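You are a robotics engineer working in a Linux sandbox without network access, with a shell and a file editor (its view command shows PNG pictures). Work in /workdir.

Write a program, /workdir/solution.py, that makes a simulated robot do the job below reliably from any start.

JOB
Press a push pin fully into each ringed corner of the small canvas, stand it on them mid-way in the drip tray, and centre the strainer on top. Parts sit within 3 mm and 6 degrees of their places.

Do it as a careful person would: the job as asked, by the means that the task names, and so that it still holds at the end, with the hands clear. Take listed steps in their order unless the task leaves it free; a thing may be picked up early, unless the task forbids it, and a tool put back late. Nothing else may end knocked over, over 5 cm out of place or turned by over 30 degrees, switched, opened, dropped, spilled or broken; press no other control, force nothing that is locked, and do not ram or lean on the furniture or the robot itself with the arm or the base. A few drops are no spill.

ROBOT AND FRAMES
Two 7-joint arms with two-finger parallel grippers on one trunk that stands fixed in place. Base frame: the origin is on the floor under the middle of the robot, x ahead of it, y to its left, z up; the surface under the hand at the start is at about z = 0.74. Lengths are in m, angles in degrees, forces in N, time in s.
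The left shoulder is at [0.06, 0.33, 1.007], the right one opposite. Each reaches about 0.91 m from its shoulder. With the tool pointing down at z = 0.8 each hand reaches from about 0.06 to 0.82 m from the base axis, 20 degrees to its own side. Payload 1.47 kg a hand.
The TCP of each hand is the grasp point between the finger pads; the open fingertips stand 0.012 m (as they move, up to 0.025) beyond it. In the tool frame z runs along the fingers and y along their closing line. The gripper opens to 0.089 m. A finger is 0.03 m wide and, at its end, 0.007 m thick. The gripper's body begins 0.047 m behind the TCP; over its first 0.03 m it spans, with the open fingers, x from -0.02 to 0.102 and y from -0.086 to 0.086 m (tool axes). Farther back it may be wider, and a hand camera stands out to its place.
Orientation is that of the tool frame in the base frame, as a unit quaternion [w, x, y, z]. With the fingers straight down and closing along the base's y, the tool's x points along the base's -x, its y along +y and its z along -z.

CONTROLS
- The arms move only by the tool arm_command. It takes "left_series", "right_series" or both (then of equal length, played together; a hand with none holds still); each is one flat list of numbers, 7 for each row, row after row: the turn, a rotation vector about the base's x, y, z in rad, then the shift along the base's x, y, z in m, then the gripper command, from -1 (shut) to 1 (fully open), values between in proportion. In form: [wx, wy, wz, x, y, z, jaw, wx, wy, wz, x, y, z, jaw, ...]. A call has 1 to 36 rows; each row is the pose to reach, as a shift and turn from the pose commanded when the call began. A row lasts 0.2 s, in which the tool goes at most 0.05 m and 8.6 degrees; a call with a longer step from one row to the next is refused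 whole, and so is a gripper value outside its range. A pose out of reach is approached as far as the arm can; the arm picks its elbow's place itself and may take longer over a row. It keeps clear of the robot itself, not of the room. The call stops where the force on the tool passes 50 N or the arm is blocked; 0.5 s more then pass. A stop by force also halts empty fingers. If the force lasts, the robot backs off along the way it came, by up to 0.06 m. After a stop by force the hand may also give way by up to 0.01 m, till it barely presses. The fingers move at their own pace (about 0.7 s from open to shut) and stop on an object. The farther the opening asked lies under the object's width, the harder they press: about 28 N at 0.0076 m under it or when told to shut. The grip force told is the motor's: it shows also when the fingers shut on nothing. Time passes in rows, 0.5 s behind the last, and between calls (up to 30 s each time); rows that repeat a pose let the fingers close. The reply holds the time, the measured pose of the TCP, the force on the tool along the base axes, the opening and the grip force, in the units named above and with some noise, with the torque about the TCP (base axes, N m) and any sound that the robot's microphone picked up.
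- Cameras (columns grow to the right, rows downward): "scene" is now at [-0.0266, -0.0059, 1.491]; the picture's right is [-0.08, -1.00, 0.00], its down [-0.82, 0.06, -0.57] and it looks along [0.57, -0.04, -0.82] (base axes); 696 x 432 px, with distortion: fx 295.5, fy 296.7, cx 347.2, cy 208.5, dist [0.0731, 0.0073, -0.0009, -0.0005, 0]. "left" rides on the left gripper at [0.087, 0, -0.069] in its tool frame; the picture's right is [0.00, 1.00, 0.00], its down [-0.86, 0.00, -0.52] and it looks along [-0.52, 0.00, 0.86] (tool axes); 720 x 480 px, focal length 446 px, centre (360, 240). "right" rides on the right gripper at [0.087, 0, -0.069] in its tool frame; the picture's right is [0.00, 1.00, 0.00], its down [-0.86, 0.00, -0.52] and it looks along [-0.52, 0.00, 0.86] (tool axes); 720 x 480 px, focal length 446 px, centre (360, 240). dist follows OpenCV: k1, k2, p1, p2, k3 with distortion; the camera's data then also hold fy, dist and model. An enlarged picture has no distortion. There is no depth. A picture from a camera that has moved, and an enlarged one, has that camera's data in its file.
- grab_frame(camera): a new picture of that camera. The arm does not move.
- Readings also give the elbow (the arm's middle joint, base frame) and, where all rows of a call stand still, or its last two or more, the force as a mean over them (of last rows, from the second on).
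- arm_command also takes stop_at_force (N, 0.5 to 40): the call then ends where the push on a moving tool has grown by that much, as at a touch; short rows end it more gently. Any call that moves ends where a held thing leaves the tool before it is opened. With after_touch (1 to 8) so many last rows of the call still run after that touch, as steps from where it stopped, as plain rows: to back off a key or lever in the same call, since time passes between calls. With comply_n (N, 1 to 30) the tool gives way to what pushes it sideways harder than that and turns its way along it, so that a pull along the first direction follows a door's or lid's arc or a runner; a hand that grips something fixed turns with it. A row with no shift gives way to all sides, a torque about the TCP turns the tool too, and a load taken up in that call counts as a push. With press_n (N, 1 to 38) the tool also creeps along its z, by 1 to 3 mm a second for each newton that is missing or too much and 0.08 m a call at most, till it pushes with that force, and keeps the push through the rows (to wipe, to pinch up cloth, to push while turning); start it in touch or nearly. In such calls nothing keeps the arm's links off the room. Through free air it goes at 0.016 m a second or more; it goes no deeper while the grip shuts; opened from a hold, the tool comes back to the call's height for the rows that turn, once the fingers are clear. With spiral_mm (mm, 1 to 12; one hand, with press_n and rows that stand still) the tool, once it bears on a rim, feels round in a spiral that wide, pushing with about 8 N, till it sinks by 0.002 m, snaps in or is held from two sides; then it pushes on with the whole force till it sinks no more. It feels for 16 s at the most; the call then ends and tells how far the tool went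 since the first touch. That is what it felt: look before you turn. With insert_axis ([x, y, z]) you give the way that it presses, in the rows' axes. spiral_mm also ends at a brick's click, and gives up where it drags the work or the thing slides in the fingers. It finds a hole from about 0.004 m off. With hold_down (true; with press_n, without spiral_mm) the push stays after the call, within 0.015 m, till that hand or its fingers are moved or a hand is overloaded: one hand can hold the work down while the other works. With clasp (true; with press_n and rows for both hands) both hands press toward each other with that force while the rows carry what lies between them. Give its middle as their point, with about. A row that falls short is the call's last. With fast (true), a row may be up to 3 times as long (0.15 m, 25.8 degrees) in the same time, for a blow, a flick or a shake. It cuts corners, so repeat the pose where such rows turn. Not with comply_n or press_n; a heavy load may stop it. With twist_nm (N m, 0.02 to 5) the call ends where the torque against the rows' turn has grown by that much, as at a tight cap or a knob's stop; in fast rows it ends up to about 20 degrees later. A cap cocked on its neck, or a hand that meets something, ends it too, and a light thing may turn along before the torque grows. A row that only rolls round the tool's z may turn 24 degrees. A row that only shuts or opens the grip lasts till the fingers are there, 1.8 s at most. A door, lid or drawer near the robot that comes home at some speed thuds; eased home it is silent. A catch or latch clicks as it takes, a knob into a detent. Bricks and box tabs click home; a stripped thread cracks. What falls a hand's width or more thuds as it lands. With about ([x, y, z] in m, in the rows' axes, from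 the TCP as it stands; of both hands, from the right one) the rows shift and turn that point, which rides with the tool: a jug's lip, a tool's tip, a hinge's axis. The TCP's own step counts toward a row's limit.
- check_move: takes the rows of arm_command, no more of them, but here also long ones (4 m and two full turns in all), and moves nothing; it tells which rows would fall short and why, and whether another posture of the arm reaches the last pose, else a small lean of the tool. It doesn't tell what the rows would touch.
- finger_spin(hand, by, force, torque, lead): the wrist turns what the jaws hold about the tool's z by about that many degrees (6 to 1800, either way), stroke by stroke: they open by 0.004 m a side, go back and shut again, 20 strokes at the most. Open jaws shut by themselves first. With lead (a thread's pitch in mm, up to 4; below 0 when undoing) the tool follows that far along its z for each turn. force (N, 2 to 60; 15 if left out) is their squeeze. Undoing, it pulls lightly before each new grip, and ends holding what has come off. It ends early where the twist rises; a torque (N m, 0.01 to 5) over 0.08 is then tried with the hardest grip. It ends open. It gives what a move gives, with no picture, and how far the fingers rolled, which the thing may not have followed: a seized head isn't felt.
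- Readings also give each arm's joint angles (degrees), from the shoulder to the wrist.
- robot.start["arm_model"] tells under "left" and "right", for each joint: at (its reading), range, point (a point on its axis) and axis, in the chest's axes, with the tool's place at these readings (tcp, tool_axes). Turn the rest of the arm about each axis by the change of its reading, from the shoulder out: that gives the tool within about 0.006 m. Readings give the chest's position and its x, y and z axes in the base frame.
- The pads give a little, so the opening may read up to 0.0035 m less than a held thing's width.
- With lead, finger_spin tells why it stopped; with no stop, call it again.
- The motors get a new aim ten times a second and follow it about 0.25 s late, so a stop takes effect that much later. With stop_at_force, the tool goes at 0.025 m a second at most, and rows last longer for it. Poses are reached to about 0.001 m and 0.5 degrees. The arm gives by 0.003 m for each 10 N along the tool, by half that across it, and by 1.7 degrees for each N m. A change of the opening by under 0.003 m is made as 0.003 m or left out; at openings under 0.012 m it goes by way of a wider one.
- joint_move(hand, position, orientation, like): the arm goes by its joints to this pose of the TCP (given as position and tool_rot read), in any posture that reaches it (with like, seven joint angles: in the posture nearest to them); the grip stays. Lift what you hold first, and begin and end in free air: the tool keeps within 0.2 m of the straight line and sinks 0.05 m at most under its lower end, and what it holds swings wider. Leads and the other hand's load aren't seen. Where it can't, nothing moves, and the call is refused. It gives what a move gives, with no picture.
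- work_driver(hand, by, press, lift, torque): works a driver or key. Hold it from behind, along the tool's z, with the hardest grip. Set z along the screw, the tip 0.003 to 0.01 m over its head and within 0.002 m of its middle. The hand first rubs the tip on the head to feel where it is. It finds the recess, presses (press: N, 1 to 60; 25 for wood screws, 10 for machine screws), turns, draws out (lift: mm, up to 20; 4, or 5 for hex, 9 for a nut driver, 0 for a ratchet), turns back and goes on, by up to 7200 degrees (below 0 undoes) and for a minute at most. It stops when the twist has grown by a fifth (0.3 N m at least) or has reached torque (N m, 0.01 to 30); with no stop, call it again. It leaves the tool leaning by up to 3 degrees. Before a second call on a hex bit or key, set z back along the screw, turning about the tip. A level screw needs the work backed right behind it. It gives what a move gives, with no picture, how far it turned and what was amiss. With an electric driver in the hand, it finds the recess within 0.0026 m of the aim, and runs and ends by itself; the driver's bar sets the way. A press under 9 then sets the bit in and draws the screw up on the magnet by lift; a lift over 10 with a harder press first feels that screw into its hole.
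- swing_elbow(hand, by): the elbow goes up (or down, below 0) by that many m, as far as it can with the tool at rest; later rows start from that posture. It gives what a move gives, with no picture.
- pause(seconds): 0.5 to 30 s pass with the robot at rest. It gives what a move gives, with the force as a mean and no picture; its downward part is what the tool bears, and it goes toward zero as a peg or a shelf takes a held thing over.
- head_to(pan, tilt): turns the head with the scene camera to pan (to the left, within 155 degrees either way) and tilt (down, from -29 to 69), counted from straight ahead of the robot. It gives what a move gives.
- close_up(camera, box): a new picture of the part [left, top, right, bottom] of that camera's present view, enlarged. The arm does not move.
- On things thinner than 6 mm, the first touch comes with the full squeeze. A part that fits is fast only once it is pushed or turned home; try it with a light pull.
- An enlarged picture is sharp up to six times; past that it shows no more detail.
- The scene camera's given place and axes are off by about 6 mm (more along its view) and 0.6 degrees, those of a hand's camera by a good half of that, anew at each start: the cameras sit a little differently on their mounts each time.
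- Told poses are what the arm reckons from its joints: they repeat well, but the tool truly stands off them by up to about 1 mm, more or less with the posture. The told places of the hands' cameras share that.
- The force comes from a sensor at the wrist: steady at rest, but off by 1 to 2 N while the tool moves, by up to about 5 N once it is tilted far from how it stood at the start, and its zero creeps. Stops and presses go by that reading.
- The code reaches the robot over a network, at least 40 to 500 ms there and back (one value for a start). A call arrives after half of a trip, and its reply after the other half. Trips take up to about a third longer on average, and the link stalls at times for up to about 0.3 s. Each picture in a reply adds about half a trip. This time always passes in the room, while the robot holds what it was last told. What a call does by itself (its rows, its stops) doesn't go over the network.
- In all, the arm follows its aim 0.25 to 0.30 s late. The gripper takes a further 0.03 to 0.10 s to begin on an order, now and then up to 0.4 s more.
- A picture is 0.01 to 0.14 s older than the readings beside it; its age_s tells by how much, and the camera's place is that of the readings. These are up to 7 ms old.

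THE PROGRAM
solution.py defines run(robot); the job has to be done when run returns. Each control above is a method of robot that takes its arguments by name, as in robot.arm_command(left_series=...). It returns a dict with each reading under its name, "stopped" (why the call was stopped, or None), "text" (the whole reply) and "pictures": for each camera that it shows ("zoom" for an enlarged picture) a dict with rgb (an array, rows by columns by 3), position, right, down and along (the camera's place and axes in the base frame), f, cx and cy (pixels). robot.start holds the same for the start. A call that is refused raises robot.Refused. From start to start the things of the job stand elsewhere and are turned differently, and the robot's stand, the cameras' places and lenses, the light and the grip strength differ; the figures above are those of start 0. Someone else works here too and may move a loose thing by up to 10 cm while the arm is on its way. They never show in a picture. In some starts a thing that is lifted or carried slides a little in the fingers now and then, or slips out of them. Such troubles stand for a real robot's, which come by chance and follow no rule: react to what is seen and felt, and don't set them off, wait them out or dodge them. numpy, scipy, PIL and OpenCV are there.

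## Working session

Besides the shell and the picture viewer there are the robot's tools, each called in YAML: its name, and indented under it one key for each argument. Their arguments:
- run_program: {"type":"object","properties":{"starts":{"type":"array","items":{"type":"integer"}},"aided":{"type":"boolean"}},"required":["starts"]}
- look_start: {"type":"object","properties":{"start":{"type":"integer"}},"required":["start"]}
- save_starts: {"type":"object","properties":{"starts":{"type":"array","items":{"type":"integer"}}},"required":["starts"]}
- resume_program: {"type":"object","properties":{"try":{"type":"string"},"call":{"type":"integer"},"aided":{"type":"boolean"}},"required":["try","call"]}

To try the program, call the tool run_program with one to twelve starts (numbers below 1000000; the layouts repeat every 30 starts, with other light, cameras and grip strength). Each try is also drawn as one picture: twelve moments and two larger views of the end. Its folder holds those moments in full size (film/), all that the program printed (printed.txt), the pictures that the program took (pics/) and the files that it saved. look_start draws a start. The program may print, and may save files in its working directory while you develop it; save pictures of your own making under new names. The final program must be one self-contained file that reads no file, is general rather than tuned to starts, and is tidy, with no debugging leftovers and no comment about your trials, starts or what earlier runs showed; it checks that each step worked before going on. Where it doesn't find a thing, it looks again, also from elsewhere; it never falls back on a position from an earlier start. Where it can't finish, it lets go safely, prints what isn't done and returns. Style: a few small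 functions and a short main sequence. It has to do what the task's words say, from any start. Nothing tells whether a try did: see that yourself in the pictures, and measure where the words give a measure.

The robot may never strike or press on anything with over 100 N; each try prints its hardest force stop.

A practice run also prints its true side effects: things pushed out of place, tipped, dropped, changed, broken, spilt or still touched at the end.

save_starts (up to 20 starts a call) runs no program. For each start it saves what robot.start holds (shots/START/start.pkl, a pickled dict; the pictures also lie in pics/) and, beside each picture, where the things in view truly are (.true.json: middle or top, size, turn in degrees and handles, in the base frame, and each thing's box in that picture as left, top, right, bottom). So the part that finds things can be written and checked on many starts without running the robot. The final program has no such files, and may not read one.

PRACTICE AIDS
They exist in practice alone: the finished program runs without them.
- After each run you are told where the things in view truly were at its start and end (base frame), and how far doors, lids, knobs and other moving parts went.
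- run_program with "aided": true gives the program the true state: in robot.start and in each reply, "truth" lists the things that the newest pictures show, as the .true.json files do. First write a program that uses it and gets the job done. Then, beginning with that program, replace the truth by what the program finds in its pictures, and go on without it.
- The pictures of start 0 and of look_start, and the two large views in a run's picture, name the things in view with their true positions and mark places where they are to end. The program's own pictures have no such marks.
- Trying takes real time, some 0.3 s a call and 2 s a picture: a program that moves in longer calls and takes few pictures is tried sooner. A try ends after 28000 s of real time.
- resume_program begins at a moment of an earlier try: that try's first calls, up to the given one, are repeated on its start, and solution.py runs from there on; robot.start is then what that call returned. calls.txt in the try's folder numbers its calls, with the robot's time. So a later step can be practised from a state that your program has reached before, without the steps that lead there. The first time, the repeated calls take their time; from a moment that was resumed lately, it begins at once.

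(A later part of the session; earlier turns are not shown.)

```bash
cd /workdir && ls && wc -l src/*.py && cat src/10_head.py src/20_robot.py
```

```text
dev
pics
runs
shots
solution.py
src
start0
  122 src/10_head.py
  222 src/20_robot.py
  215 src/30_vision.py
  164 src/35_pinvision.py
   56 src/37_held.py
  109 src/40_room.py
  236 src/45_worker.py
   68 src/50_grasp.py
  300 src/60_pins.py
  202 src/70_canvas.py
   91 src/75_centre.py
   84 src/80_strainer.py
   38 src/90_main.py
 1907 total
"""Press four push pins into a canvas, stand it in the drip tray and put the strainer on top."""
from contextlib import contextmanager, suppress
from dataclasses import dataclass, field
from functools import partial

import cv2
import numpy as np
from scipy import ndimage
from scipy.optimize import least_squares
from scipy.spatial.transform import Rotation

HANDS = ("left", "right")
SIDE = {"left": 1.0, "right": -1.0}
SHOULDER = {hand: np.array([0.06, 0.33 * SIDE[hand], 1.007]) for hand in HANDS}
CAMERA_IN_TOOL = np.array([0.087, 0.0, -0.069])
CAMERA_TILT = 31.2
FULL_OPENING = 0.089
FINGER_HALF, FINGER_THICK, TIP = 0.0155, 0.007, 0.025
PLAY, APPROACH, HOVER, PRESS_STEP = 0.004, 0.06, 0.03, 0.0015
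MAX_LEAN = 33
MAX_STRETCH = 0.643
# The table may stand against a wall on the left, with little room for the arm.
WALL_Y, MAX_ELBOW_Y, ARM_BULK = 0.5, 0.352, 0.125
UP = np.array([0.0, 0.0, 1.0])

TABLE = 0.74
CANVAS_HALF, CANVAS_THICK, FABRIC, OPENING_HALF, RING_OFFSET = 0.075, 0.017, 0.002, 0.0485, 0.062
TRAY_HALF, TRAY_HEIGHT, TRAY_FLOOR, TRAY_WALL = 0.105, 0.014, 0.004, 0.006
CORK_HALF, CORK_HEIGHT = (0.075, 0.022), 0.020
STRAINER_RADIUS, STRAINER_BOWL, STRAINER_RIM, STRAINER_HEIGHT, KNOB = 0.029, 0.0245, 0.0203, 0.034, 0.012
LEAFLET_HALF, LEAFLET_DEPTH, LEAFLET_HEIGHT = 0.21, 0.19, 0.265
PIN_LENGTH, PIN_RADIUS, NEEDLE = 0.020, 0.0075, 0.009
FRONT = TABLE + TRAY_FLOOR + PIN_LENGTH + CANVAS_THICK
# Collar, waist and head of a pin: from, to (along the needle, from its root) and radius.
PIN_PARTS = ((-0.003, 0.0, 0.0075), (-0.017, -0.003, 0.0052), (-0.020, -0.017, 0.007))
WORK_MIDDLE, WORK_HALF = np.array([0.57, 0.0, TABLE]), 0.36
# Rounds of looking over the table: how the cameras are turned, and where each looks.
SURVEYS = ((0, {"right": [(0.42, -0.06), (0.68, -0.16)], "left": [(0.68, 0.08), (0.45, 0.16)]}),
           (40, {"right": [(0.55, -0.25), (0.75, -0.05)], "left": [(0.55, 0.05)]}))
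CORNERS = np.array([[1, 1, 0], [-1, 1, 0], [-1, -1, 0], [1, -1, 0]])


class Trouble(Exception):
    """A step did not work out."""


# ---------------------------------------------------------------- geometry

def unit(v):
    return np.asarray(v, float) / np.linalg.norm(v, axis=-1, keepdims=True)


def turn(axis, degrees):
    return Rotation.from_rotvec(unit(axis) * np.radians(degrees)).as_matrix()


def level(degrees):
    """The horizontal unit vector with this heading."""
    radians = np.radians(degrees)
    return np.stack([np.cos(radians), np.sin(radians), 0 * radians], -1)


def heading(v):
    return np.degrees(np.arctan2(v[1], v[0]))


def angle(a, b):
    return np.degrees(np.arccos(np.clip(unit(a) @ unit(b), -1, 1)))


def wrap(degrees, period=360):
    return (degrees + period / 2) % period - period / 2


def at_height(p, z):
    return np.array([p[0], p[1], z])


def swing(a, b):
    """The shortest rotation that takes direction a to direction b."""
    axis = np.cross(a, b)
    return turn(axis, angle(a, b)) if np.linalg.norm(axis) > 1e-9 else np.eye(3)


def frame(z, x):
    """Axes with this z and with x as near to the given one as can be."""
    z = unit(z)
    y = unit(np.cross(z, x))
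    return np.column_stack([np.cross(y, z), y, z])


def square_to(z):
    """Any axes with this z."""
    return frame(z, level(0) if abs(z[2]) > 0.95 else UP)


def grid(*ranges, step):
    """Points that fill a box, at most `step` apart."""
    ticks = [np.linspace(a, b, int(np.ceil(abs(b - a) / step - 1e-6)) + 1) for a, b in ranges]
    return np.stack(np.meshgrid(*ticks), -1).reshape(-1, len(ranges))


def pointing(camera_heading, lean=0.0):
    """Tool axes: fingers down, leaning by `lean` toward the side where the camera stands out."""
    out = level(camera_heading)
    return frame(np.sin(np.radians(lean)) * out - np.cos(np.radians(lean)) * UP, out + 1e-3 * lean * UP)


def other(hand):
    return HANDS[1 - HANDS.index(hand)]


def bearing(hand, p):
    return heading(p - SHOULDER[hand])


def stretch(hand, p, axes):
    """How far the wrist is from the shoulder at this pose; the arm is straight at 0.649 m."""
    back = SHOULDER[hand] - (p - 0.247 * axes[:, 2])
    along = back @ axes[:, 2]
    return np.hypot(along, np.linalg.norm(back - along * axes[:, 2]) - 0.076)


# ---------------------------------------------------------------- the robot

class View:
    """A picture with its camera's place and axes (right, down, along)."""

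    def __init__(self, picture, correction=np.zeros(6)):
        self.picture = picture
        self.rgb = picture["rgb"].astype(np.float32)
        axes = Rotation.from_matrix(np.column_stack([picture[k] for k in ("right", "down", "along")]))
        self.place = picture["position"] + axes.apply(correction[:3])
        self.axes = (axes * Rotation.from_rotvec(correction[3:])).as_matrix()
        self.focal = picture["f"]
        self.centre = np.array([picture["cx"], picture["cy"]]) - 0.5

    def pixel(self, points):
        local = (points - self.place) @ self.axes
        return self.centre + self.focal * local[..., :2] / np.maximum(local[..., 2:], 1e-3)

    def ray(self, pixels):
        flat = (np.asarray(pixels, float) - self.centre) / self.focal
        return flat @ self.axes[:, :2].T + self.axes[:, 2]

    def on_level(self, pixels, z):
        ray = self.ray(pixels)
        return self.place + ray * (z - self.place[2]) / ray[..., 2:]

    def past_fingers(self):
        """The picture with NaN where the open fingers may hide the scene."""
        if self.focal > 600:
            return self.rgb
        rows, columns = np.indices(self.rgb.shape[:2])
        across = np.abs(columns - self.centre[0]) / self.focal
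        hidden = ((rows - self.centre[1]) / self.focal > 0.12) & (across > 0.3)
        dark = cv2.dilate((self.rgb.max(2) < 62).astype(np.uint8), np.ones((7, 7))) > 0
        return np.where((hidden & dark)[..., None], np.float32(np.nan), self.rgb)

    def sample(self, image, points):
        """The image's values where these points are seen; NaN outside of the picture."""
        u, v = np.moveaxis(self.pixel(points).astype(np.float32), -1, 0)
        return cv2.remap(image, u, v, cv2.INTER_LINEAR, borderValue=(np.nan,) * 3)


class Arm:
    """Kinematics of one arm, from the model that the robot gives."""

    def __init__(self, hand, start):
        model = start["arm_model"][hand]
        self.hand = hand
        self.zero = np.array(model["at"])
        self.limits = np.array(model["range"]).T + [[6], [-6]]
        self.points = np.array(model["point"] + [model["tcp"]]) + start["chest position"]
        self.joint_axes = unit(model["axis"])
        self.tool = Rotation.from_matrix(np.array(model["tool_axes"]).T).as_matrix()

    def chain(self, joints):
        """The joints' places with the TCP last, the joints' axes, and the tool's axes."""
        turns = Rotation.from_rotvec(self.joint_axes * np.radians(joints - self.zero)[:, None]).as_matrix()
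        points, axes, total = [self.points[0]], [], np.eye(3)
        for k in range(7):
            axes.append(total @ self.joint_axes[k])
            total = total @ turns[k]
            points.append(points[-1] + total @ (self.points[k + 1] - self.points[k]))
        return np.array(points), np.array(axes), total @ self.tool

    def pose(self, joints):
        points, _, tool = self.chain(joints)
        return points[-1], tool

    def solve(self, p, tool):
        """Joint angles for this pose with the wrist bent and the elbow as upright as the wall allows, or None."""
        if stretch(self.hand, p, tool) > MAX_STRETCH:
            return None
        toward = bearing(self.hand, p - 0.247 * tool[:, 2])
        twist = wrap(heading(swing(tool[:, 2], -UP) @ tool[:, 0]) - toward)
        joints, tuck = np.array([-SIDE[self.hand] * toward, 10, 0, 100, 0, 70, SIDE[self.hand] * twist]), 0.0
        for step in range(50):
            points, axes, now = self.chain(joints)
            error = np.r_[p - points[-1], 0.3 * Rotation.from_matrix(tool @ now.T).as_rotvec()]
            if step > 5 and np.abs(error).max() < 3e-4:
                if points[3, 1] < MAX_ELBOW_Y + 0.003:
                    return joints if abs(joints[2]) < 45 and joints[3] < 168 and joints[5] > 15 else None
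                tuck = 1.0
            wanted = np.radians(np.clip(joints, *self.limits) - joints)
            firmness = np.where(np.abs(joints - self.limits).min(0) < 0.01, 3.0, 0.004)
            wanted[2], firmness[2] = -np.radians(joints[2]), 0.008 * (1 - tuck)
            effects = np.vstack([np.cross(axes, points[-1] - points[:7]).T, 0.3 * axes.T, np.diag(firmness),
                                 tuck * np.cross(axes, points[3] - points[:7])[:, 1] * (np.arange(7) < 3)])
            change = np.linalg.lstsq(effects, np.r_[error, firmness * wanted, tuck * (MAX_ELBOW_Y - points[3, 1])],
                                     rcond=None)[0]
            joints = np.clip(joints + np.degrees(change) / max(1, np.abs(change).max() / 0.4), *self.limits)
        return None


class Body:
    """Absolute motions, grips and pictures on top of the robot's controls."""

    def __init__(self, robot):
        self.robot = robot
        self.told = dict(robot.start)
        self.arms = {hand: Arm(hand, robot.start) for hand in HANDS}
        self.opening = {hand: FULL_OPENING for hand in HANDS}
        self.correction = {hand: np.zeros(6) for hand in HANDS}

    def call(self, control, **arguments):
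        reply = getattr(self.robot, control)(**arguments)
        self.told.update(reply)
        return reply

    def pose(self, hand):
        w, x, y, z = self.told[hand + "_tool_rot"]
        return np.array(self.told[hand + "_position"]), Rotation.from_quat([x, y, z, w]).as_matrix()

    def width(self, hand):
        return self.told[hand + "_gripper_width"]

    def joints(self, hand):
        return np.array(self.told[hand + "_joint angles"])

    def force(self, hand):
        return np.array(self.told[hand + "_contact_force"])

    def play(self, paths, **options):
        """Follows {hand: [(place, axes, opening), ...]}; returns why it stopped, if it did."""
        length = max(map(len, paths.values()))
        for first in range(0, length, 36):
            series = {}
            for hand, path in paths.items():
                p0, axes0 = self.pose(hand)
                rows = []
                for p, axes, opening in (path + path[-1:] * length)[first:min(first + 36, length)]:
                    rows += [*Rotation.from_matrix(axes @ axes0.T).as_rotvec(), *(p - p0),
                             2 * opening / FULL_OPENING - 1]
                    self.opening[hand] = opening
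                series[hand + "_series"] = [float(value) for value in rows]
            stopped = self.call("arm_command", **series, **options)["stopped"]
            if stopped:
                return stopped
        return None

    def line(self, hand, p, axes=None, speed=0.15):
        """The straight path to this pose."""
        p0, axes0 = self.pose(hand)
        spin = Rotation.from_matrix((axes0 if axes is None else axes) @ axes0.T).as_rotvec()
        steps = int(max(np.linalg.norm(p - p0) / (0.2 * speed), np.degrees(np.linalg.norm(spin)) / 7)) + 1
        return [(p0 + s * (p - p0), Rotation.from_rotvec(s * spin).as_matrix() @ axes0, self.opening[hand])
                for s in np.arange(1, steps + 1) / steps]

    def go(self, hand, p, axes=None, speed=0.15):
        """A short straight move, checked for arrival."""
        axes = self.pose(hand)[1] if axes is None else axes
        for _ in range(3):
            stopped = self.play({hand: self.line(hand, p, axes, speed)})
            if self.is_at(hand, p, axes):
                return
            if stopped:
                break
        raise Trouble(f"the {hand} hand did not get to its place ({stopped or 'out of reach'})")

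    def settle(self, hand, p, axes):
        """Takes out what is left of the error after a move."""
        for _ in range(3):
            if np.linalg.norm(self.pose(hand)[0] - p) > 0.0006:
                self.play({hand: [(p, axes, self.opening[hand])]})

    def by_joints(self, hand, joints):
        """A move through free air to this posture, in legs that turn no joint very far."""
        arm, legs = self.arms[hand], int(np.abs(joints - self.joints(hand)).max() / 130) + 1
        for posture in np.linspace(self.joints(hand), joints, legs + 1)[1:]:
            p, axes = arm.pose(posture)
            x, y, z, w = Rotation.from_matrix(axes).as_quat()
            try:
                stopped = self.call("joint_move", hand=hand, position=p.tolist(), orientation=[w, x, y, z],
                                    like=posture.tolist())["stopped"]
            except self.robot.Refused:
                steps = np.linspace(self.joints(hand), posture, int(np.abs(posture - self.joints(hand)).sum() / 2.5) + 3)
                stopped = self.play({hand: [(*arm.pose(step), self.opening[hand]) for step in steps[1:]]})
            if stopped:
                raise Trouble(f"the {hand} arm was held up on its way ({stopped})")

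    def is_at(self, hand, p, axes):
        now, now_axes = self.pose(hand)
        return (np.linalg.norm(now - p) < 0.002
                and Rotation.from_matrix(axes @ now_axes.T).magnitude() < np.radians(1.2))

    def shift(self, hand, by, speed=0.1):
        self.go(hand, self.pose(hand)[0] + by, speed=speed)

    def feel(self, hand, p, force=4.0, speed=0.025):
        """Moves straight toward a place until the push has grown by this force; tells how far short it is."""
        stopped = self.play({hand: self.line(hand, p, speed=speed)}, stop_at_force=force)
        return np.linalg.norm(self.pose(hand)[0] - p) if stopped else 0.0

    def grip(self, hand, opening):
        self.play({hand: [(*self.pose(hand), opening)] * 2})
        return self.width(hand)

    def look(self, hand, at=None, zoom=6.0):
        """A picture from this hand's camera; with `at`, enlarged around that point."""
        if at is None:
            picture = self.call("grab_frame", camera=hand)["pictures"][hand]
        else:
            p, axes = self.pose(hand)
            tilt = np.radians(CAMERA_TILT)
            along = axes @ [-np.sin(tilt), 0, np.cos(tilt)]
            wide = View(dict(rgb=np.zeros(0), position=p + axes @ CAMERA_IN_TOOL, along=along,
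                             right=axes[:, 1], down=np.cross(along, axes[:, 1]),
                             **{k: self.robot.start["pictures"][hand][k] for k in ("f", "cx", "cy")}),
                        self.correction[hand])
            size = np.array(self.robot.start["pictures"][hand]["rgb"].shape[1::-1])
            half = size / 2 / zoom
            middle = np.clip(wide.pixel(at), half, size - half)
            box = [int(round(value)) for value in (*(middle - half), *(middle + half))]
            picture = self.call("close_up", camera=hand, box=box)["pictures"]["zoom"]
        return View(picture, self.correction[hand])


def camera_pose(target, distance, camera_heading, lean=CAMERA_TILT):
    """The tool's pose at which its camera looks at the target from this distance."""
    axes = pointing(camera_heading, lean)
    along = pointing(camera_heading, lean - CAMERA_TILT)[:, 2]
    return target - distance * along - axes @ CAMERA_IN_TOOL, axes
```

```bash
cd /workdir && cat src/40_room.py src/45_worker.py
```

```text
# ---------------------------------------------------------------- what is in the way

def pad_outline():
    """Points round a finger's pad, in the tool's x-z plane."""
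    radius = 0.004
    corner = [FINGER_HALF - radius, 0, TIP - radius] + radius * level(np.arange(0, 91, 30.0))[:, [0, 2, 1]]
    half = np.vstack([corner, grid((FINGER_HALF, FINGER_HALF), (0, 0), (-0.015, 0.016), step=0.006),
                      grid((0.002, 0.007), (0, 0), (TIP, TIP), step=0.005)])
    return np.vstack([half, half * [-1, 1, 1]])


def tip_at(opening):
    """How far the fingertips stand beyond the TCP."""
    return TIP - 3.8 * max(0, opening - 0.03) ** 2


def finger_points(opening):
    """Points on the fingers' ends, in the tool frame."""
    finger = np.vstack([pad_outline(), pad_outline() + [0, FINGER_THICK, 0],
                        grid((-0.008, 0.008), (0.0135, 0.0135), (-0.015, 0.017), step=0.008)])
    finger += [0, opening / 2, tip_at(opening) - TIP]
    return np.vstack([finger, finger * [1, -1, 1]])


def hand_points(opening):
    """Points on the whole hand with its camera, in the tool frame."""
    knuckle = 0.055 + 0.35 * opening
    link = np.linspace([0, opening / 2 + 0.02, -0.012], [0, knuckle, -0.04], 5)
    links = np.vstack([link * [1, y, 1] + [x, 0, 0] for x in (-0.015, 0.015) for y in (-1, 1)])
    return np.vstack([finger_points(opening), links,
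                      grid((-0.02, 0.02), (-knuckle, knuckle), (-0.06, -0.045), step=0.02),
                      grid((-0.056, 0.04), (-0.05, 0.05), (-0.12, -0.08), step=0.04),
                      grid((0.072, 0.106), (-0.014, 0.014), (-0.1, -0.06), step=0.02)])


def beside_or_above(sideways, upward):
    """The distance from a thing that stands on the table, given those from its outline and its top."""
    return np.where((sideways > 0) & (upward > 0), np.hypot(sideways, upward), np.maximum(sideways, upward))


def outside_box(local, half, corner=0.0):
    """The horizontal distance from a rectangle's outline; below zero inside."""
    over = np.abs(local[..., :2]) - half + corner
    return beside_or_above(over[..., 0], over[..., 1]) - corner


@dataclass
class Room:
    """Where the things were last seen."""
    canvas: Spot = None
    tray: Spot = None
    strainer: Spot = None
    cork: Spot = None
    leaflet: Spot = None
    front: Spot = None
    loose: list = field(default_factory=list)
    tried: list = field(default_factory=list)
    filled: set = field(default_factory=set)

    @contextmanager
    def without(self, name):
        """Leaves a thing out while a move is planned that takes it away."""
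        spot = getattr(self, name)
        setattr(self, name, None)
        try:
            yield
        finally:
            setattr(self, name, spot)

    def seated(self):
        return [Pin(ring_places(self.canvas)[k], -UP) for k in self.filled if self.canvas]

    def floor(self, points):
        """The height of the surface that a pin would lie on."""
        height = np.full(np.shape(points)[:-1], TABLE)
        for spot, half, thick in ((self.tray, TRAY_HALF, TRAY_FLOOR), (self.canvas, CANVAS_HALF, FABRIC)):
            if spot:
                height = np.maximum(height, TABLE + thick * (outside_box(spot.local(points), half) < 0))
        return height

    def gap(self, points, pins=()):
        """How far these points are from everything that stands on the table."""
        gaps = [np.full(np.shape(points)[:-1], 1.0)]
        if self.tray:
            rim = np.abs(outside_box(self.tray.local(points), TRAY_HALF, 0.014) + TRAY_WALL / 2) - TRAY_WALL / 2
            gaps.append(beside_or_above(rim, points[..., 2] - TABLE - TRAY_HEIGHT))
        if self.canvas:
            local = self.canvas.local(points)
            bars = np.maximum(outside_box(local, CANVAS_HALF), -outside_box(local, OPENING_HALF))
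            gaps.append(beside_or_above(bars, local[..., 2]))
        for spot, half in ((self.cork, CORK_HALF), (self.front, CANVAS_HALF)):
            if spot:
                local = spot.local(points)
                gaps.append(beside_or_above(outside_box(local, half), local[..., 2]))
        if self.strainer:
            local = self.strainer.local(points)
            gaps.append(beside_or_above(np.hypot(local[..., 0], local[..., 1]) - STRAINER_RADIUS,
                                        local[..., 2] - STRAINER_HEIGHT + STRAINER_RIM))
        if self.leaflet:
            u, v, w = np.moveaxis(self.leaflet.local(points), -1, 0)
            before = (w * LEAFLET_DEPTH - v * LEAFLET_HEIGHT) / np.hypot(LEAFLET_DEPTH, LEAFLET_HEIGHT)
            gaps.append(np.maximum.reduce([before, np.abs(u) - LEAFLET_HALF, w - LEAFLET_HEIGHT]) - 0.004)
        for pin in [*pins, *self.seated()]:
            along = (points - pin.middle) @ pin.axis
            across = np.linalg.norm(points - pin.middle - along[..., None] * pin.axis, axis=-1)
            gaps.append(beside_or_above(across - PIN_RADIUS, np.abs(along) - PIN_LENGTH / 2))
        return np.min(gaps, 0)


# ---------------------------------------------------------------- moving and looking among the things

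PARKING = {hand: (np.array([0.36, 0.33 * SIDE[hand], 1.1]), pointing(0)) for hand in HANDS}
LEEWAY = np.array([0.015, 0.015, 0.015, 0.015, 0.006])


@dataclass
class Load:
    """What a hand carries: how to put it down if a step fails, and points on it in the tool frame."""
    put_down: object = None
    points: np.ndarray = field(default_factory=lambda: np.zeros((0, 3)))


class Worker(Body):
    """The robot together with what it knows of the room."""

    def __init__(self, robot):
        super().__init__(robot)
        self.room = Room()
        self.load = {hand: Load() for hand in HANDS}

    def spheres(self, hand, joints):
        """Middles and radii of balls that cover the arm from the elbow on."""
        points, _, axes = self.arms[hand].chain(joints)
        load = self.load[hand].points
        body = np.vstack([np.outer([-0.25, -0.18, -0.1, -0.05, 0.005], UP), CAMERA_IN_TOOL, load])
        return (np.vstack([np.linspace(points[3], points[5], 6), points[-1] + body @ axes.T]),
                np.r_[[0.06] * 6, 0.055, 0.05, 0.06, 0.06, 0.025, 0.035, [0.005] * len(load)])

    def arm_clearance(self, hand, joints):
        """How far forearm and wrist stay from the things and from the wall."""
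        middles, radii = (part[:8] for part in self.spheres(hand, joints))
        return np.array([(np.minimum(self.room.gap(middles), middles[:, 2] - TABLE - CORK_HEIGHT) - radii).min(),
                         WALL_Y - ARM_BULK - middles[:7, 1].max()])

    def clearances(self, hand, joints):
        """How far the arm in this posture, with its load, stays from the things, the wall and the other arm."""
        p, axes = self.arms[hand].pose(joints)
        outer = p + np.vstack([hand_points(self.opening[hand]), self.load[hand].points]) @ axes.T
        middles, radii = self.spheres(hand, joints)
        others, other_radii = self.spheres(other(hand), self.joints(other(hand)))
        between = np.linalg.norm(middles[:, None] - others, axis=-1) - radii[:, None] - other_radii
        return np.r_[min(self.room.gap(outer).min(), outer[:, 2].min() - TABLE - CORK_HEIGHT),
                     WALL_Y - 0.02 - outer[:, 1].max(), between.min(), self.arm_clearance(hand, joints)]

    def reaches(self, hand, p, axes):
        """Whether the arm can take this pose with room for its wrist."""
        joints = self.arms[hand].solve(p, axes)
        return joints is not None and self.arm_clearance(hand, joints).min() > 0.008

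    def is_free(self, hand, p, axes):
        """Whether the arm can take this pose in free air."""
        joints = self.arms[hand].solve(p, axes)
        return joints is not None and self.clearances(hand, joints).min() > 0.012

    def can_work(self, hand, p, axes, back=APPROACH):
        """Whether the hand can come to this pose along its fingers, with room for its body."""
        body = p + hand_points(0.04)[len(finger_points(0.04)):] @ axes.T
        return (min(self.room.gap(body).min(), body[:, 2].min() - TABLE) > 0.004
                and self.reaches(hand, p, axes) and self.is_free(hand, p - back * axes[:, 2], axes))

    def routes(self, hand, begin, end):
        """Yields ways between two postures: straight, raised, with the shoulder turning first or last, or round."""
        lift, parked = np.array([0, -18, 0, 0, 0, 0, 0]), self.arms[hand].solve(*PARKING[hand])
        turning = np.array([1, 0, 1, 0, 0, 0, 0], bool)
        yield [end]
        for middle in ([], [np.where(turning, end, begin)], [np.where(turning, begin, end)], [parked]):
            for rise, fall in ((0, 0), (0, 1), (1, 0), (1, 1), (0.5, 0.5)):
                yield [begin + rise * lift] * (rise > 0) + middle + [end + fall * lift] * (fall > 0) + [end]

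    def travel(self, hand, p, axes):
        """A long move that keeps clear of everything."""
        begin, end = self.joints(hand), self.arms[hand].solve(p, axes)
        if end is None:
            raise Trouble(f"the {hand} hand can't reach its place")
        least = np.minimum(np.minimum(self.clearances(hand, begin), self.clearances(hand, end)) - 0.003, LEEWAY)
        for route in self.routes(hand, begin, end):
            if all((self.clearances(hand, joints) > least).all() for a, b in zip([begin] + route, route)
                   for joints in np.linspace(a, b, 10)[1:]):
                for joints in route:
                    self.by_joints(hand, joints)
                return self.is_at(hand, p, axes) or self.go(hand, p, axes)
        raise Trouble(f"the {hand} hand finds no free way")

    def park(self, hand):
        if not self.is_at(hand, *PARKING[hand]):
            self.travel(hand, *PARKING[hand])

    def park_both(self):
        for hand in sorted(HANDS, key=lambda hand: -self.pose(hand)[0][2]):
            self.park(hand)

    def take_over(self, hand):
        """Clears the table for this hand."""
        self.park(other(hand))

    def let_go(self, hand, opening):
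        self.grip(hand, opening)
        self.load[hand] = Load()

    def view(self, hand, target, distance, stances, zoom=None):
        """A picture of the target from the first stance (heading off the arm's, lean) that can be taken."""
        for off, lean in stances:
            pose = camera_pose(target, distance, bearing(hand, target) + off, lean)
            if self.is_free(hand, *pose):
                self.travel(hand, *pose)
                if not zoom and 0 < self.opening[hand] < FULL_OPENING:
                    self.grip(hand, FULL_OPENING)
                return self.look(hand, target, zoom) if zoom else self.look(hand)
        raise Trouble(f"the {hand} camera can't get a view")

    def view_from_above(self, hand, target, distance, zoom=None, first=0):
        stances = [(first + off, lean) for lean in (CAMERA_TILT, 45, 60) for off in (0, 30, -30, 60, -60, 90, -90)]
        return self.view(hand, target, distance, stances, zoom)

    def locate(self, shape, near, hand, distance=0.36):
        """Finds a thing that was last seen near here, looking from farther off if need be."""
        self.take_over(hand)
        for height, half, first in ((distance, 0.03, 0), (0.48, 0.16, 0), (0.48, 0.16, 45), (0.48, 0.2, -45)):
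            spot = shape.find([self.view_from_above(hand, near, height, first=first)], near, half)
            if spot and height > distance:
                spot = shape.find([self.view_from_above(hand, spot.place, distance)], spot.place, 0.03) or spot
            if spot:
                return spot
        raise Trouble(f"the {shape.name} is not to be seen")


def nearer_hand(p):
    return min(HANDS, key=lambda hand: np.linalg.norm(p - SHOULDER[hand]) + 0.03 * SIDE[hand])


def check_grip(worker, hand, width, name):
    if abs(worker.width(hand) - width) > 0.004:
        raise Trouble(f"the {hand} hand doesn't hold the {name}")


def back_off(pose, by=APPROACH):
    return pose[0] - by * pose[1][:, 2], pose[1]


def meetings(giver, over, heights):
    """Yields places for the hands to meet at, with axes: z midway between their fingers, x toward the taker."""
    for height in heights:
        for share in (1, 0.75, 0.5, 0.25, 0):
            place = at_height(share * over + (1 - share) * np.array([0.45, 0.0, 0.0]), height)
            for forward in (0, 20, 35):
                for yaw in (0, -20, 20):
                    down = turn(UP, yaw) @ pointing(0, forward)[:, 2]
                    yield place, frame(down, level(yaw - 90 * SIDE[giver]))


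def same_way_round(canvas, before):
    """The canvas with its corners numbered as they were before."""
    return Spot(canvas.place, before.yaw + wrap(canvas.yaw - before.yaw, 90)) if before else canvas


def calibrate(worker, hand):
    """Works out how this hand's camera sits on its mount, from the canvas's rings."""
    worker.take_over(hand)
    for _ in range(3):
        canvas = worker.room.canvas = worker.locate(CANVAS, worker.room.canvas.place, hand)
        sightings = []
        for off, lean in ((0, 5), (90, 35), (-90, 35)):
            view = worker.view(hand, canvas.place, 0.28, [(off * k, lean + more) for k in (1, 0.7, 0.4)
                                                          for more in (0, -15, 15)])
            seen = CANVAS.find([view], canvas.place, 0.02)
            rings = [find_ring(view, ring) for ring in ring_places(same_way_round(seen, canvas))] if seen else []
            sightings += [(view.picture, k, view.pixel(ring)) for k, ring in enumerate(rings) if ring is not None]
        if len(sightings) >= 9:
            correction, misfit = camera_correction(sightings, canvas)
            if misfit < 0.8:
                worker.correction[hand] = correction
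                return
    raise Trouble(f"the {hand} camera can't be matched with its hand")


def survey(worker, thorough=False):
    """Looks over the whole table from above and notes where things are; returns the views."""
    room, views = worker.room, []
    for first, targets in SURVEYS:
        for hand in HANDS[::-1]:
            worker.take_over(hand)
            views += [worker.view_from_above(hand, np.array([x, y, TABLE]), 0.48, first=first) for x, y in targets[hand]]
        canvas, tray, cork, leaflet = (shape.find(views) for shape in (CANVAS, TRAY, CORK, LEAFLET))
        front = CANVAS_FRONT.find(views) if len(room.filled) == 4 and not canvas else None
        strainer = front and STRAINER_ON_TOP.find(views, front.place, CANVAS_HALF) or STRAINER.find(views)
        if (canvas or front) and tray and strainer and not thorough:
            break
    room.tray, room.strainer = tray or room.tray, strainer or room.strainer
    room.cork, room.leaflet = cork or room.cork, leaflet or room.leaflet
    for name, spot in (("canvas", canvas or front), ("drip tray", room.tray), ("strainer", room.strainer)):
        if not spot:
            raise Trouble(f"the {name} is not to be seen")
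    room.canvas, room.front = canvas and same_way_round(canvas, room.canvas), front
    note("survey", room.canvas, room.front, tray, strainer, cork, leaflet, len(views))
    return views


def loose_places(room, views):
    """Where green things lie that are neither seated in the canvas nor printed on the leaflet."""
    def is_printed(place):
        u, v, _ = room.leaflet.local(place)
        return v > 0.004 and abs(u) < LEAFLET_HALF + 0.1 * (v > 0.05)
    return [place for place in green_places(views, WORK_MIDDLE, WORK_HALF)
            if not (room.leaflet and is_printed(place))
            and all(np.linalg.norm((place - pin.root)[:2]) > 0.017 for pin in room.seated())]


def put_back(worker, hand, pose, opening):
    """Sets a load down where it was taken from."""
    worker.travel(hand, pose[0] + 0.07 * UP, pose[1])
    lower_and_let_go(worker, hand, opening)


def lower_and_let_go(worker, hand, opening):
    worker.feel(hand, at_height(worker.pose(hand)[0], TABLE + TIP), 3.0)
    worker.let_go(hand, opening)
    worker.go(hand, *back_off(worker.pose(hand)), speed=0.08)


def free_hands(worker):
    """After a mishap: draws the empty hands back, and puts down what the others still hold."""
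    for hand in HANDS:
        if not worker.load[hand].put_down or worker.width(hand) < 0.008:
            worker.let_go(hand, worker.opening[hand] or min(worker.width(hand) + 0.012, FULL_OPENING))
            if worker.pose(hand)[0][2] < FRONT + 0.05 or worker.clearances(hand, worker.joints(hand)).min() < 0:
                worker.play({hand: worker.line(hand, *back_off(worker.pose(hand)), speed=0.06)})
    for hand in HANDS:
        if worker.load[hand].put_down:
            try:
                worker.play({hand: worker.line(hand, worker.pose(hand)[0] + 0.03 * UP, speed=0.06)})
                worker.load[hand].put_down()
            except Trouble:
                lower_and_let_go(worker, hand, min(worker.width(hand) + 0.02, FULL_OPENING))
```

```bash
cd /workdir && cat src/50_grasp.py src/60_pins.py
```

```text
# ---------------------------------------------------------------- how to take a pin

@dataclass
class Grasp:
    """A pose to take a pin in. By the "collar" it can be handed over, by the "head" it can be pressed
    in at once, and in any other way ("body") it can only be laid down somewhere better."""
    part: str
    place: np.ndarray
    axes: np.ndarray
    width: float
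    merit: float

    @property
    def opening(self):
        return self.width + 2 * PLAY


def overhang(held):
    """How far from the needle's root toward the head the pads reach, for a pin given in the tool frame."""
    offsets = pad_outline() - held.root
    along = -offsets @ held.axis
    near = np.linalg.norm(offsets + along[:, None] * held.axis, axis=1) < FINGER_HALF + 0.003
    return along[near].max()


def square_holds(pin):
    """Yields (part, tool axes, the two points that the pads touch) for pads that close across the pin."""
    for roll in range(0, 360, 15 if abs(pin.axis[2]) > 0.95 else 10):
        y = turn(pin.axis, roll) @ square_to(pin.axis)[:, 1]
        for slant in range(-180, 180, 10):
            z = turn(y, slant) @ pin.axis
            if angle(z, -UP) < MAX_LEAN:
                part = "head" if abs(slant) <= 20 else "collar" if abs(slant) >= 80 else "body"
                rim = pin.at(-0.0185 if part == "head" else -0.0015)
                yield part, frame(z, np.cross(y, z)), rim + np.outer([-1, 1], PIN_RADIUS * y)


def oblique_holds(pin):
    """The same for pads that close at any other angle to the pin."""
    outline = np.vstack(pin.rims() + [pin.at(NEEDLE)])
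    for yaw in range(0, 360, 10):
        for lean, roll in ((0, 0), (0, -8), (0, 8), (-15, 0), (15, 0), (-30, 0), (30, 0)):
            axes = turn(level(yaw), roll) @ pointing(yaw, lean)
            if abs(axes[:, 1] @ pin.axis) > 0.2:
                yield "body", axes, outline[np.argsort(outline @ axes[:, 1])[[0, -1]]]


def pin_grasps(room, pin, neighbours, holds):
    """The ways in which the open fingers fit round this pin, the best first."""
    grasps = []
    spots = grid((-0.012, 0.012), (0, 0), (TIP - 0.01, TIP - 0.002), step=0.00101)[::2]
    for part, axes, contacts in holds(pin):
        half = np.diff(contacts @ axes, axis=0)[0] / 2
        hold = np.minimum(FINGER_HALF - abs(half[0]) - np.abs(spots[:, 0]), TIP - abs(half[2]) - spots[:, 2])
        places = contacts.mean(0) - spots @ axes.T
        fingers = places[:, None] + finger_points(2 * (half[1] + PLAY)) @ axes.T
        fits = (hold > 0.0018) & (fingers[..., 2].min(1) > room.floor(pin.middle) + 0.0002)
        for k, free in zip(np.flatnonzero(fits), room.gap(fingers[fits], neighbours).min(1)):
            if free > 0.0008:
                held = pin.in_tool(places[k], axes)
                firm = hold[k] > 0.0035 and (part != "collar" or overhang(held) < 0.0085)
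                kind = part if firm else "body"
                merit = (1e3 * (min(hold[k], 0.008 if kind == "head" else 0.006) + 1.5 * min(free, 0.004))
                         - 0.06 * angle(axes[:, 2], -UP) - 2 * (holds is oblique_holds) + 4 * (kind != "body"))
                grasps.append(Grasp(kind, places[k], axes, 2 * half[1], merit - 10 * abs(spots[k, 0])))
    return sorted(grasps, key=lambda grasp: -grasp.merit)


# ---------------------------------------------------------------- the pins

def inspect_pin(worker, place):
    """The pins at about this place, the nearest first."""
    hand, room = nearer_hand(place), worker.room
    worker.take_over(hand)
    target = at_height(place, room.floor(place) + 0.008)
    views = [worker.view_from_above(hand, target, 0.22, zoom=4)]
    for stances in ([(off, lean) for off in (0, 25, -25, 50, -50, 75, -75, 100, -100) for lean in (0, 62, 10)],
                    [(off, lean) for lean in (60, 5, 50) for off in (60, -60, 35, -35, 90, -90)]):
        if len(Silhouette(views[0], target).outline) < 30:
            break
        views.append(worker.view(hand, target, 0.22, stances, zoom=4))
        pins = sorted(find_pins(views, target), key=lambda pin: np.linalg.norm(pin.middle - target))
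        if pins:
            return [laid_flat(pin, room.floor(pin.middle)) for pin in pins]
    return []


def laid_flat(pin, floor):
    """A pin that seems to lie on the floor, put right onto it."""
    if abs(pin.axis[2]) > 0.14 or abs(pin.middle[2] - floor - PIN_RADIUS) > 0.0035:
        return pin
    return Pin.around(at_height(pin.middle, floor + 0.0072), unit(level(heading(pin.axis)) + 0.03 * UP))


def choose_grasp(worker, pin, neighbours, skip=0):
    """The best hand and grasp for a pin, after skipping so many unlike ones that were tried before."""
    options = []
    for holds in (square_holds, oblique_holds):
        checked = set()
        for grasp in pin_grasps(worker.room, pin, neighbours, holds):
            key = grasp.part, grasp.axes.tobytes()
            if key not in checked and len(checked) < 80:
                checked.add(key)
                hands = [hand for hand in HANDS if worker.can_work(hand, grasp.place, grasp.axes)]
                if hands:
                    options.append((grasp, min(hands, key=lambda hand: stretch(hand, grasp.place, grasp.axes))))
                    if len(options) % (skip + 1) == 0:
                        break
        if len(options) > skip and options[skip][0].merit > 10:
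            break
    if not options:
        raise Trouble("the fingers don't fit round a pin")
    return sorted(options, key=lambda option: -option[0].merit)[min(skip, len(options) - 1)]


def pick_pin(worker, hand, grasp, pin):
    """Takes the pin up; returns its pose in the tool frame."""
    held, back = pin.in_tool(grasp.place, grasp.axes), -grasp.axes[:, 2]
    worker.take_over(hand)
    worker.grip(hand, grasp.opening)
    worker.travel(hand, grasp.place + APPROACH * back, grasp.axes)
    worker.go(hand, grasp.place + 0.035 * back, grasp.axes)
    seen = [Silhouette(worker.look(hand, pin.middle, 4), pin.middle)]
    again = refine_pin(seen, pin, np.eye(3)[:2], UP[None])
    if support(seen, again) < 0.3 or np.linalg.norm(again.middle - pin.middle) > 0.005 or angle(again.axis, pin.axis) > 8:
        worker.go(hand, grasp.place + APPROACH * back)
        raise Trouble("a pin is no longer where it was")
    place = grasp.place + again.middle - pin.middle
    worker.go(hand, place + 0.02 * back, grasp.axes)
    worker.settle(hand, place + 0.02 * back, grasp.axes)
    short = worker.feel(hand, place)
    if short > 0.0025:
        worker.go(hand, place + APPROACH * back, grasp.axes)
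        raise Trouble("the fingers met something on their way to a pin")
    worker.settle(hand, place + (short + 0.0005) * back * (short > 0), grasp.axes)
    worker.grip(hand, 0.0)
    check_holding(worker, hand)
    worker.load[hand] = Load(partial(lay_pin_down, worker, hand, held))
    worker.go(hand, place + 0.015 * UP, grasp.axes, speed=0.04)
    worker.go(hand, place + 0.015 * UP + (APPROACH - 0.01) * back, grasp.axes)
    check_holding(worker, hand)
    return held


def check_holding(worker, hand):
    if worker.width(hand) < 0.008:
        raise Trouble(f"the {hand} hand holds no pin")


def lay_pin_down(worker, hand, held):
    """Lays the pin down in a free part of the tray; returns where."""
    room = worker.room
    spots = room.tray.world(grid((-0.06, 0.06), (-0.06, 0.06), (0, 0), step=0.015))
    spots[:, 2] = TABLE + TRAY_FLOOR + PIN_RADIUS
    free = np.minimum(room.gap(spots, [Pin.around(place, UP) for place in room.loose]), 0.045)
    near = np.linalg.norm(spots - SHOULDER[hand], axis=1)
    rise = np.clip(np.degrees(np.arctan2(held.axis[2], abs(held.axis[0]))), -30, 30) * -np.sign(held.axis[0] or 1)
    for spot in spots[np.argsort(0.1 * near - free)]:
        for off in (0, 30, -30, 60, -60, 90, -90):
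            axes = pointing(bearing(hand, spot) + off, -rise * (abs(held.axis[0]) > 0.5 or abs(held.axis[2]) > 0.5))
            place = spot - axes @ held.middle
            if worker.can_work(hand, place + 0.002 * UP, axes):
                worker.take_over(hand)
                worker.travel(hand, place - APPROACH * axes[:, 2], axes)
                worker.go(hand, place + 0.018 * UP, axes)
                worker.feel(hand, place - 0.002 * UP, 3.0, speed=0.015)
                worker.shift(hand, 0.0007 * UP)
                worker.let_go(hand, worker.width(hand) + 0.012)
                worker.shift(hand, -APPROACH * axes[:, 2])
                return spot
    raise Trouble("there is no place to lay a pin down")


def taking_pose(pin, giver_axes, held):
    """The pose in which the other hand holds this pin by its head."""
    y = giver_axes[:, 1] * (1 if held.axis[2] > -0.7 else -1)
    axes = frame(pin.axis, np.cross(y, pin.axis))
    return pin.at(-max(overhang(held) + 0.0025, 0.0085) - TIP), axes


def pin_meeting(worker, giver, held):
    """The poses of the giver and of the taker for handing this pin over."""
    slant = np.degrees(np.arctan2(held.axis[0], held.axis[2]))
    half = turn([0, 1, 0], slant / 2)
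    for place, meeting in meetings(giver, worker.room.tray.place, (0.85, 0.89, 0.94, 1.0)):
        axes = meeting @ frame(half[:, 2], -np.sign(slant) * half[:, 0]).T
        poses = {giver: (place - axes @ held.middle, axes)}
        poses[other(giver)] = taking_pose(held.in_world(*poses[giver]), axes, held)
        if all(worker.is_free(hand, p - back * tool[:, 2], tool)
               for hand, (p, tool) in poses.items() for back in (0, APPROACH)):
            return poses
    raise Trouble("the hands can't meet")


def measure_held(worker, hand, held, watchers=()):
    """The pin's pose in this hand, as its camera and those of the watchers see it."""
    check_holding(worker, hand)
    place, axes = worker.pose(hand)
    pin = Pin(held.root * [1, 0, 1], unit(held.axis * [1, 0, 1])).in_world(place, axes)
    views = [worker.look(camera, pin.middle, 3) for camera in (hand, *watchers)]
    fits = [match_held(views, pin, axes[:, 1])]
    if fits[0][1] < 0.45:
        fits.append(match_held(views, fits[0][0], axes[:, 1]))
    pin, match = max(fits, key=lambda fit: fit[1])
    note("held", hand, pin.in_tool(place, axes), round(match, 2), pins=[pin], worker=worker)
    if match < 0.36:
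        raise Trouble("the pin in the hand is not to be seen")
    return pin.in_tool(place, axes)


def hand_over_pin(worker, giver, held):
    """Passes a pin to the other hand, which takes it by its head; returns its pose there."""
    taker = other(giver)
    poses = pin_meeting(worker, giver, held)
    worker.travel(giver, *poses[giver])
    check_holding(worker, giver)
    worker.grip(taker, 0.026)
    worker.travel(taker, *back_off(poses[taker]))
    held = measure_held(worker, giver, held, [taker])
    if overhang(held) > 0.0115:
        raise Trouble("the pin's head doesn't stand out of the fingers")
    pin = held.in_world(*worker.pose(giver))
    pose = taking_pose(pin, worker.pose(giver)[1], held)
    worker.go(taker, *back_off(pose, 0.02))
    worker.settle(taker, *back_off(pose, 0.02))
    if worker.feel(taker, pose[0]) > 0.002 or not 0.0115 < worker.grip(taker, 0.0) < 0.016:
        worker.grip(taker, 0.026)
        worker.go(taker, *back_off(pose))
        raise Trouble("the other hand missed the pin's head")
    held = pin.in_tool(*worker.pose(taker))
    worker.load[taker] = Load(partial(lay_pin_down, worker, taker, held))
    worker.let_go(giver, 0.03)
    worker.go(giver, *back_off(worker.pose(giver)))
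    return held


def press(worker, hand, aim, axes, force):
    """Presses straight down to `aim` till it snaps or the force is reached, and eases off; tells whether it gave.

    The arm gives outward under the load, so it goes in steps, each of which also steers back.
    """
    arm = at_height(aim - SHOULDER[hand], 0)
    inward = -0.25 * PRESS_STEP * arm / (arm @ arm)
    rest, touch, firm = worker.force(hand)[2], None, False
    for _ in range(60):
        height, push = worker.pose(hand)[0][2], worker.force(hand)[2] - rest
        touch = touch or (height if push > 1.5 else None)
        firm = push > 9.5 and height > max(touch - 0.0007, aim[2] + NEEDLE - 0.003)
        _TR.append((round(1e3 * (height - aim[2]), 1), round(push, 1)))
        if firm or height < aim[2] - 0.002 or push > force or "heard: snap" in worker.told["text"]:
            break
        worker.play({hand: [(at_height(aim, height - PRESS_STEP) + inward * (push > 1.5), axes, 0.0)] * 2})
    note("press", "snap" in worker.told["text"], " ".join(f"{a}/{b}" for a, b in _TR)); _TR.clear()
    for _ in range(12):
        if worker.force(hand)[2] - rest < 2.5:
            break
        worker.play({hand: [(at_height(aim, worker.pose(hand)[0][2] + 2 * PRESS_STEP) - 2 * inward, axes, 0.0)]})
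    return touch is not None and not firm


def upright_pose(worker, hand, ring, held):
    """A pose in which the held pin sits in this ring."""
    for off in (0, 20, -20, 45, -45, 70, -70, 100, -100):
        axes = pointing(bearing(hand, ring) + off)
        axes = swing(axes @ held.axis, -UP) @ axes
        if worker.can_work(hand, ring + HOVER * UP - axes @ held.root, axes, 0.035):
            return ring - axes @ held.root, axes
    raise Trouble("a ring is out of reach")


def find_ring_below(worker, hand, number, held):
    """Brings the held pin over this ring; returns the ring's exact place."""
    room = worker.room
    for _ in range(3):
        ring = ring_places(room.canvas)[number]
        place, axes = upright_pose(worker, hand, ring, held)
        worker.travel(hand, *back_off((place + HOVER * UP, axes), 0.035))
        worker.go(hand, place + HOVER * UP, axes)
        check_holding(worker, hand)
        found = find_ring(worker.look(hand, ring, 4), ring, 0.004)
        if found is not None:
            return found
        worker.shift(hand, 0.035 * UP)
        room.canvas = same_way_round(worker.locate(CANVAS, room.canvas.place, other(hand)), room.canvas)
        worker.take_over(hand)
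    raise Trouble("a ring is not to be seen")


def insert_pin(worker, hand, number, held):
    """Presses the held pin into this ring and lets go of it."""
    worker.take_over(hand)
    for aside in (0, 0.002, -0.002):
        ring = find_ring_below(worker, hand, number, held)
        held = measure_held(worker, hand, held)
        if held.axis[2] < 0.85 or held.root[2] < TIP + 0.002:
            raise Trouble("the pin sits badly in the fingers")
        place, axes = upright_pose(worker, hand, ring, held)
        place = place + aside * at_height(axes[:, 0], 0)
        worker.go(hand, place + (NEEDLE + 0.003) * UP, axes, speed=0.05)
        worker.settle(hand, place + (NEEDLE + 0.003) * UP, axes)
        if press(worker, hand, place, axes, 28):
            worker.let_go(hand, 0.026)
            worker.go(hand, place + 0.02 * UP, axes)
            return press_home(worker, hand, ring, pointing(heading(axes[:, 0])))
        worker.go(hand, place + (HOVER + 0.035) * UP, axes)
    raise Trouble("the needle did not find its hole")


def press_home(worker, hand, ring, axes):
    """Feels with shut fingertips whether the pin is fully in, and presses it home if it isn't."""
    def standing_out():
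        height = worker.feel(hand, home - 0.0045 * UP, 3.0, speed=0.012) - 0.0045
        note("top", 1e3 * height, 1e3 * (worker.pose(hand)[0] - home))
        worker.go(hand, home + 0.013 * UP, axes)
        return height

    home = ring + (PIN_LENGTH + TIP) * UP
    worker.go(hand, home + 0.013 * UP, axes)
    worker.grip(hand, 0.0)
    height = standing_out()
    if height > 0.001:
        press(worker, hand, home, axes, 34)
        worker.go(hand, home + 0.013 * UP, axes)
        height = standing_out()
    worker.go(hand, home + 0.04 * UP, axes)
    if not -0.0035 < height < 0.0017:
        raise Trouble("a pin did not go fully in")


def fit_pin(worker, pin, neighbours, skip):
    """Takes a pin to an empty ring, or, if it is hard to take, to a better place."""
    room = worker.room
    grasp, hand = choose_grasp(worker, pin, neighbours, skip)
    note("grasp", hand, grasp.part, round(grasp.merit, 1), pin, len(neighbours), worker=worker)
    held = pick_pin(worker, hand, grasp, pin)
    if grasp.part == "body":
        room.loose.insert(0, lay_pin_down(worker, hand, held))
        return
    if grasp.part == "collar":
        hand, held = other(hand), hand_over_pin(worker, hand, held)
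    number = min(set(range(4)) - room.filled)
    insert_pin(worker, hand, number, held)
    room.filled.add(number)


def press_in_pins(worker):
    """Fills the empty rings, with the pins that lie most freely and were tried least often first."""
    def tries(place):
        return sum(np.linalg.norm(place - before) < 0.02 for before in room.tried)

    def freedom(place):
        return room.gap(place, [Pin.around(near, UP) for near in places if near is not place])

    room = worker.room
    places = loose_places(room, survey(worker, thorough=bool(room.tried)))
    room.loose = sorted(places, key=lambda place: (tries(place), -freedom(place)))
    note("loose", np.round(room.loose, 3).tolist())
    for _ in range(16):
        if room.loose and len(room.filled) < 4:
            place = room.loose.pop(0)
            room.tried.append(place)
            pins = inspect_pin(worker, place)
            if pins:
                fit_pin(worker, pins[0], pins[1:], tries(place) - 1)
    if len(room.filled) < 4:
        raise Trouble(f"only {len(room.filled)} of the four pins are in")
```

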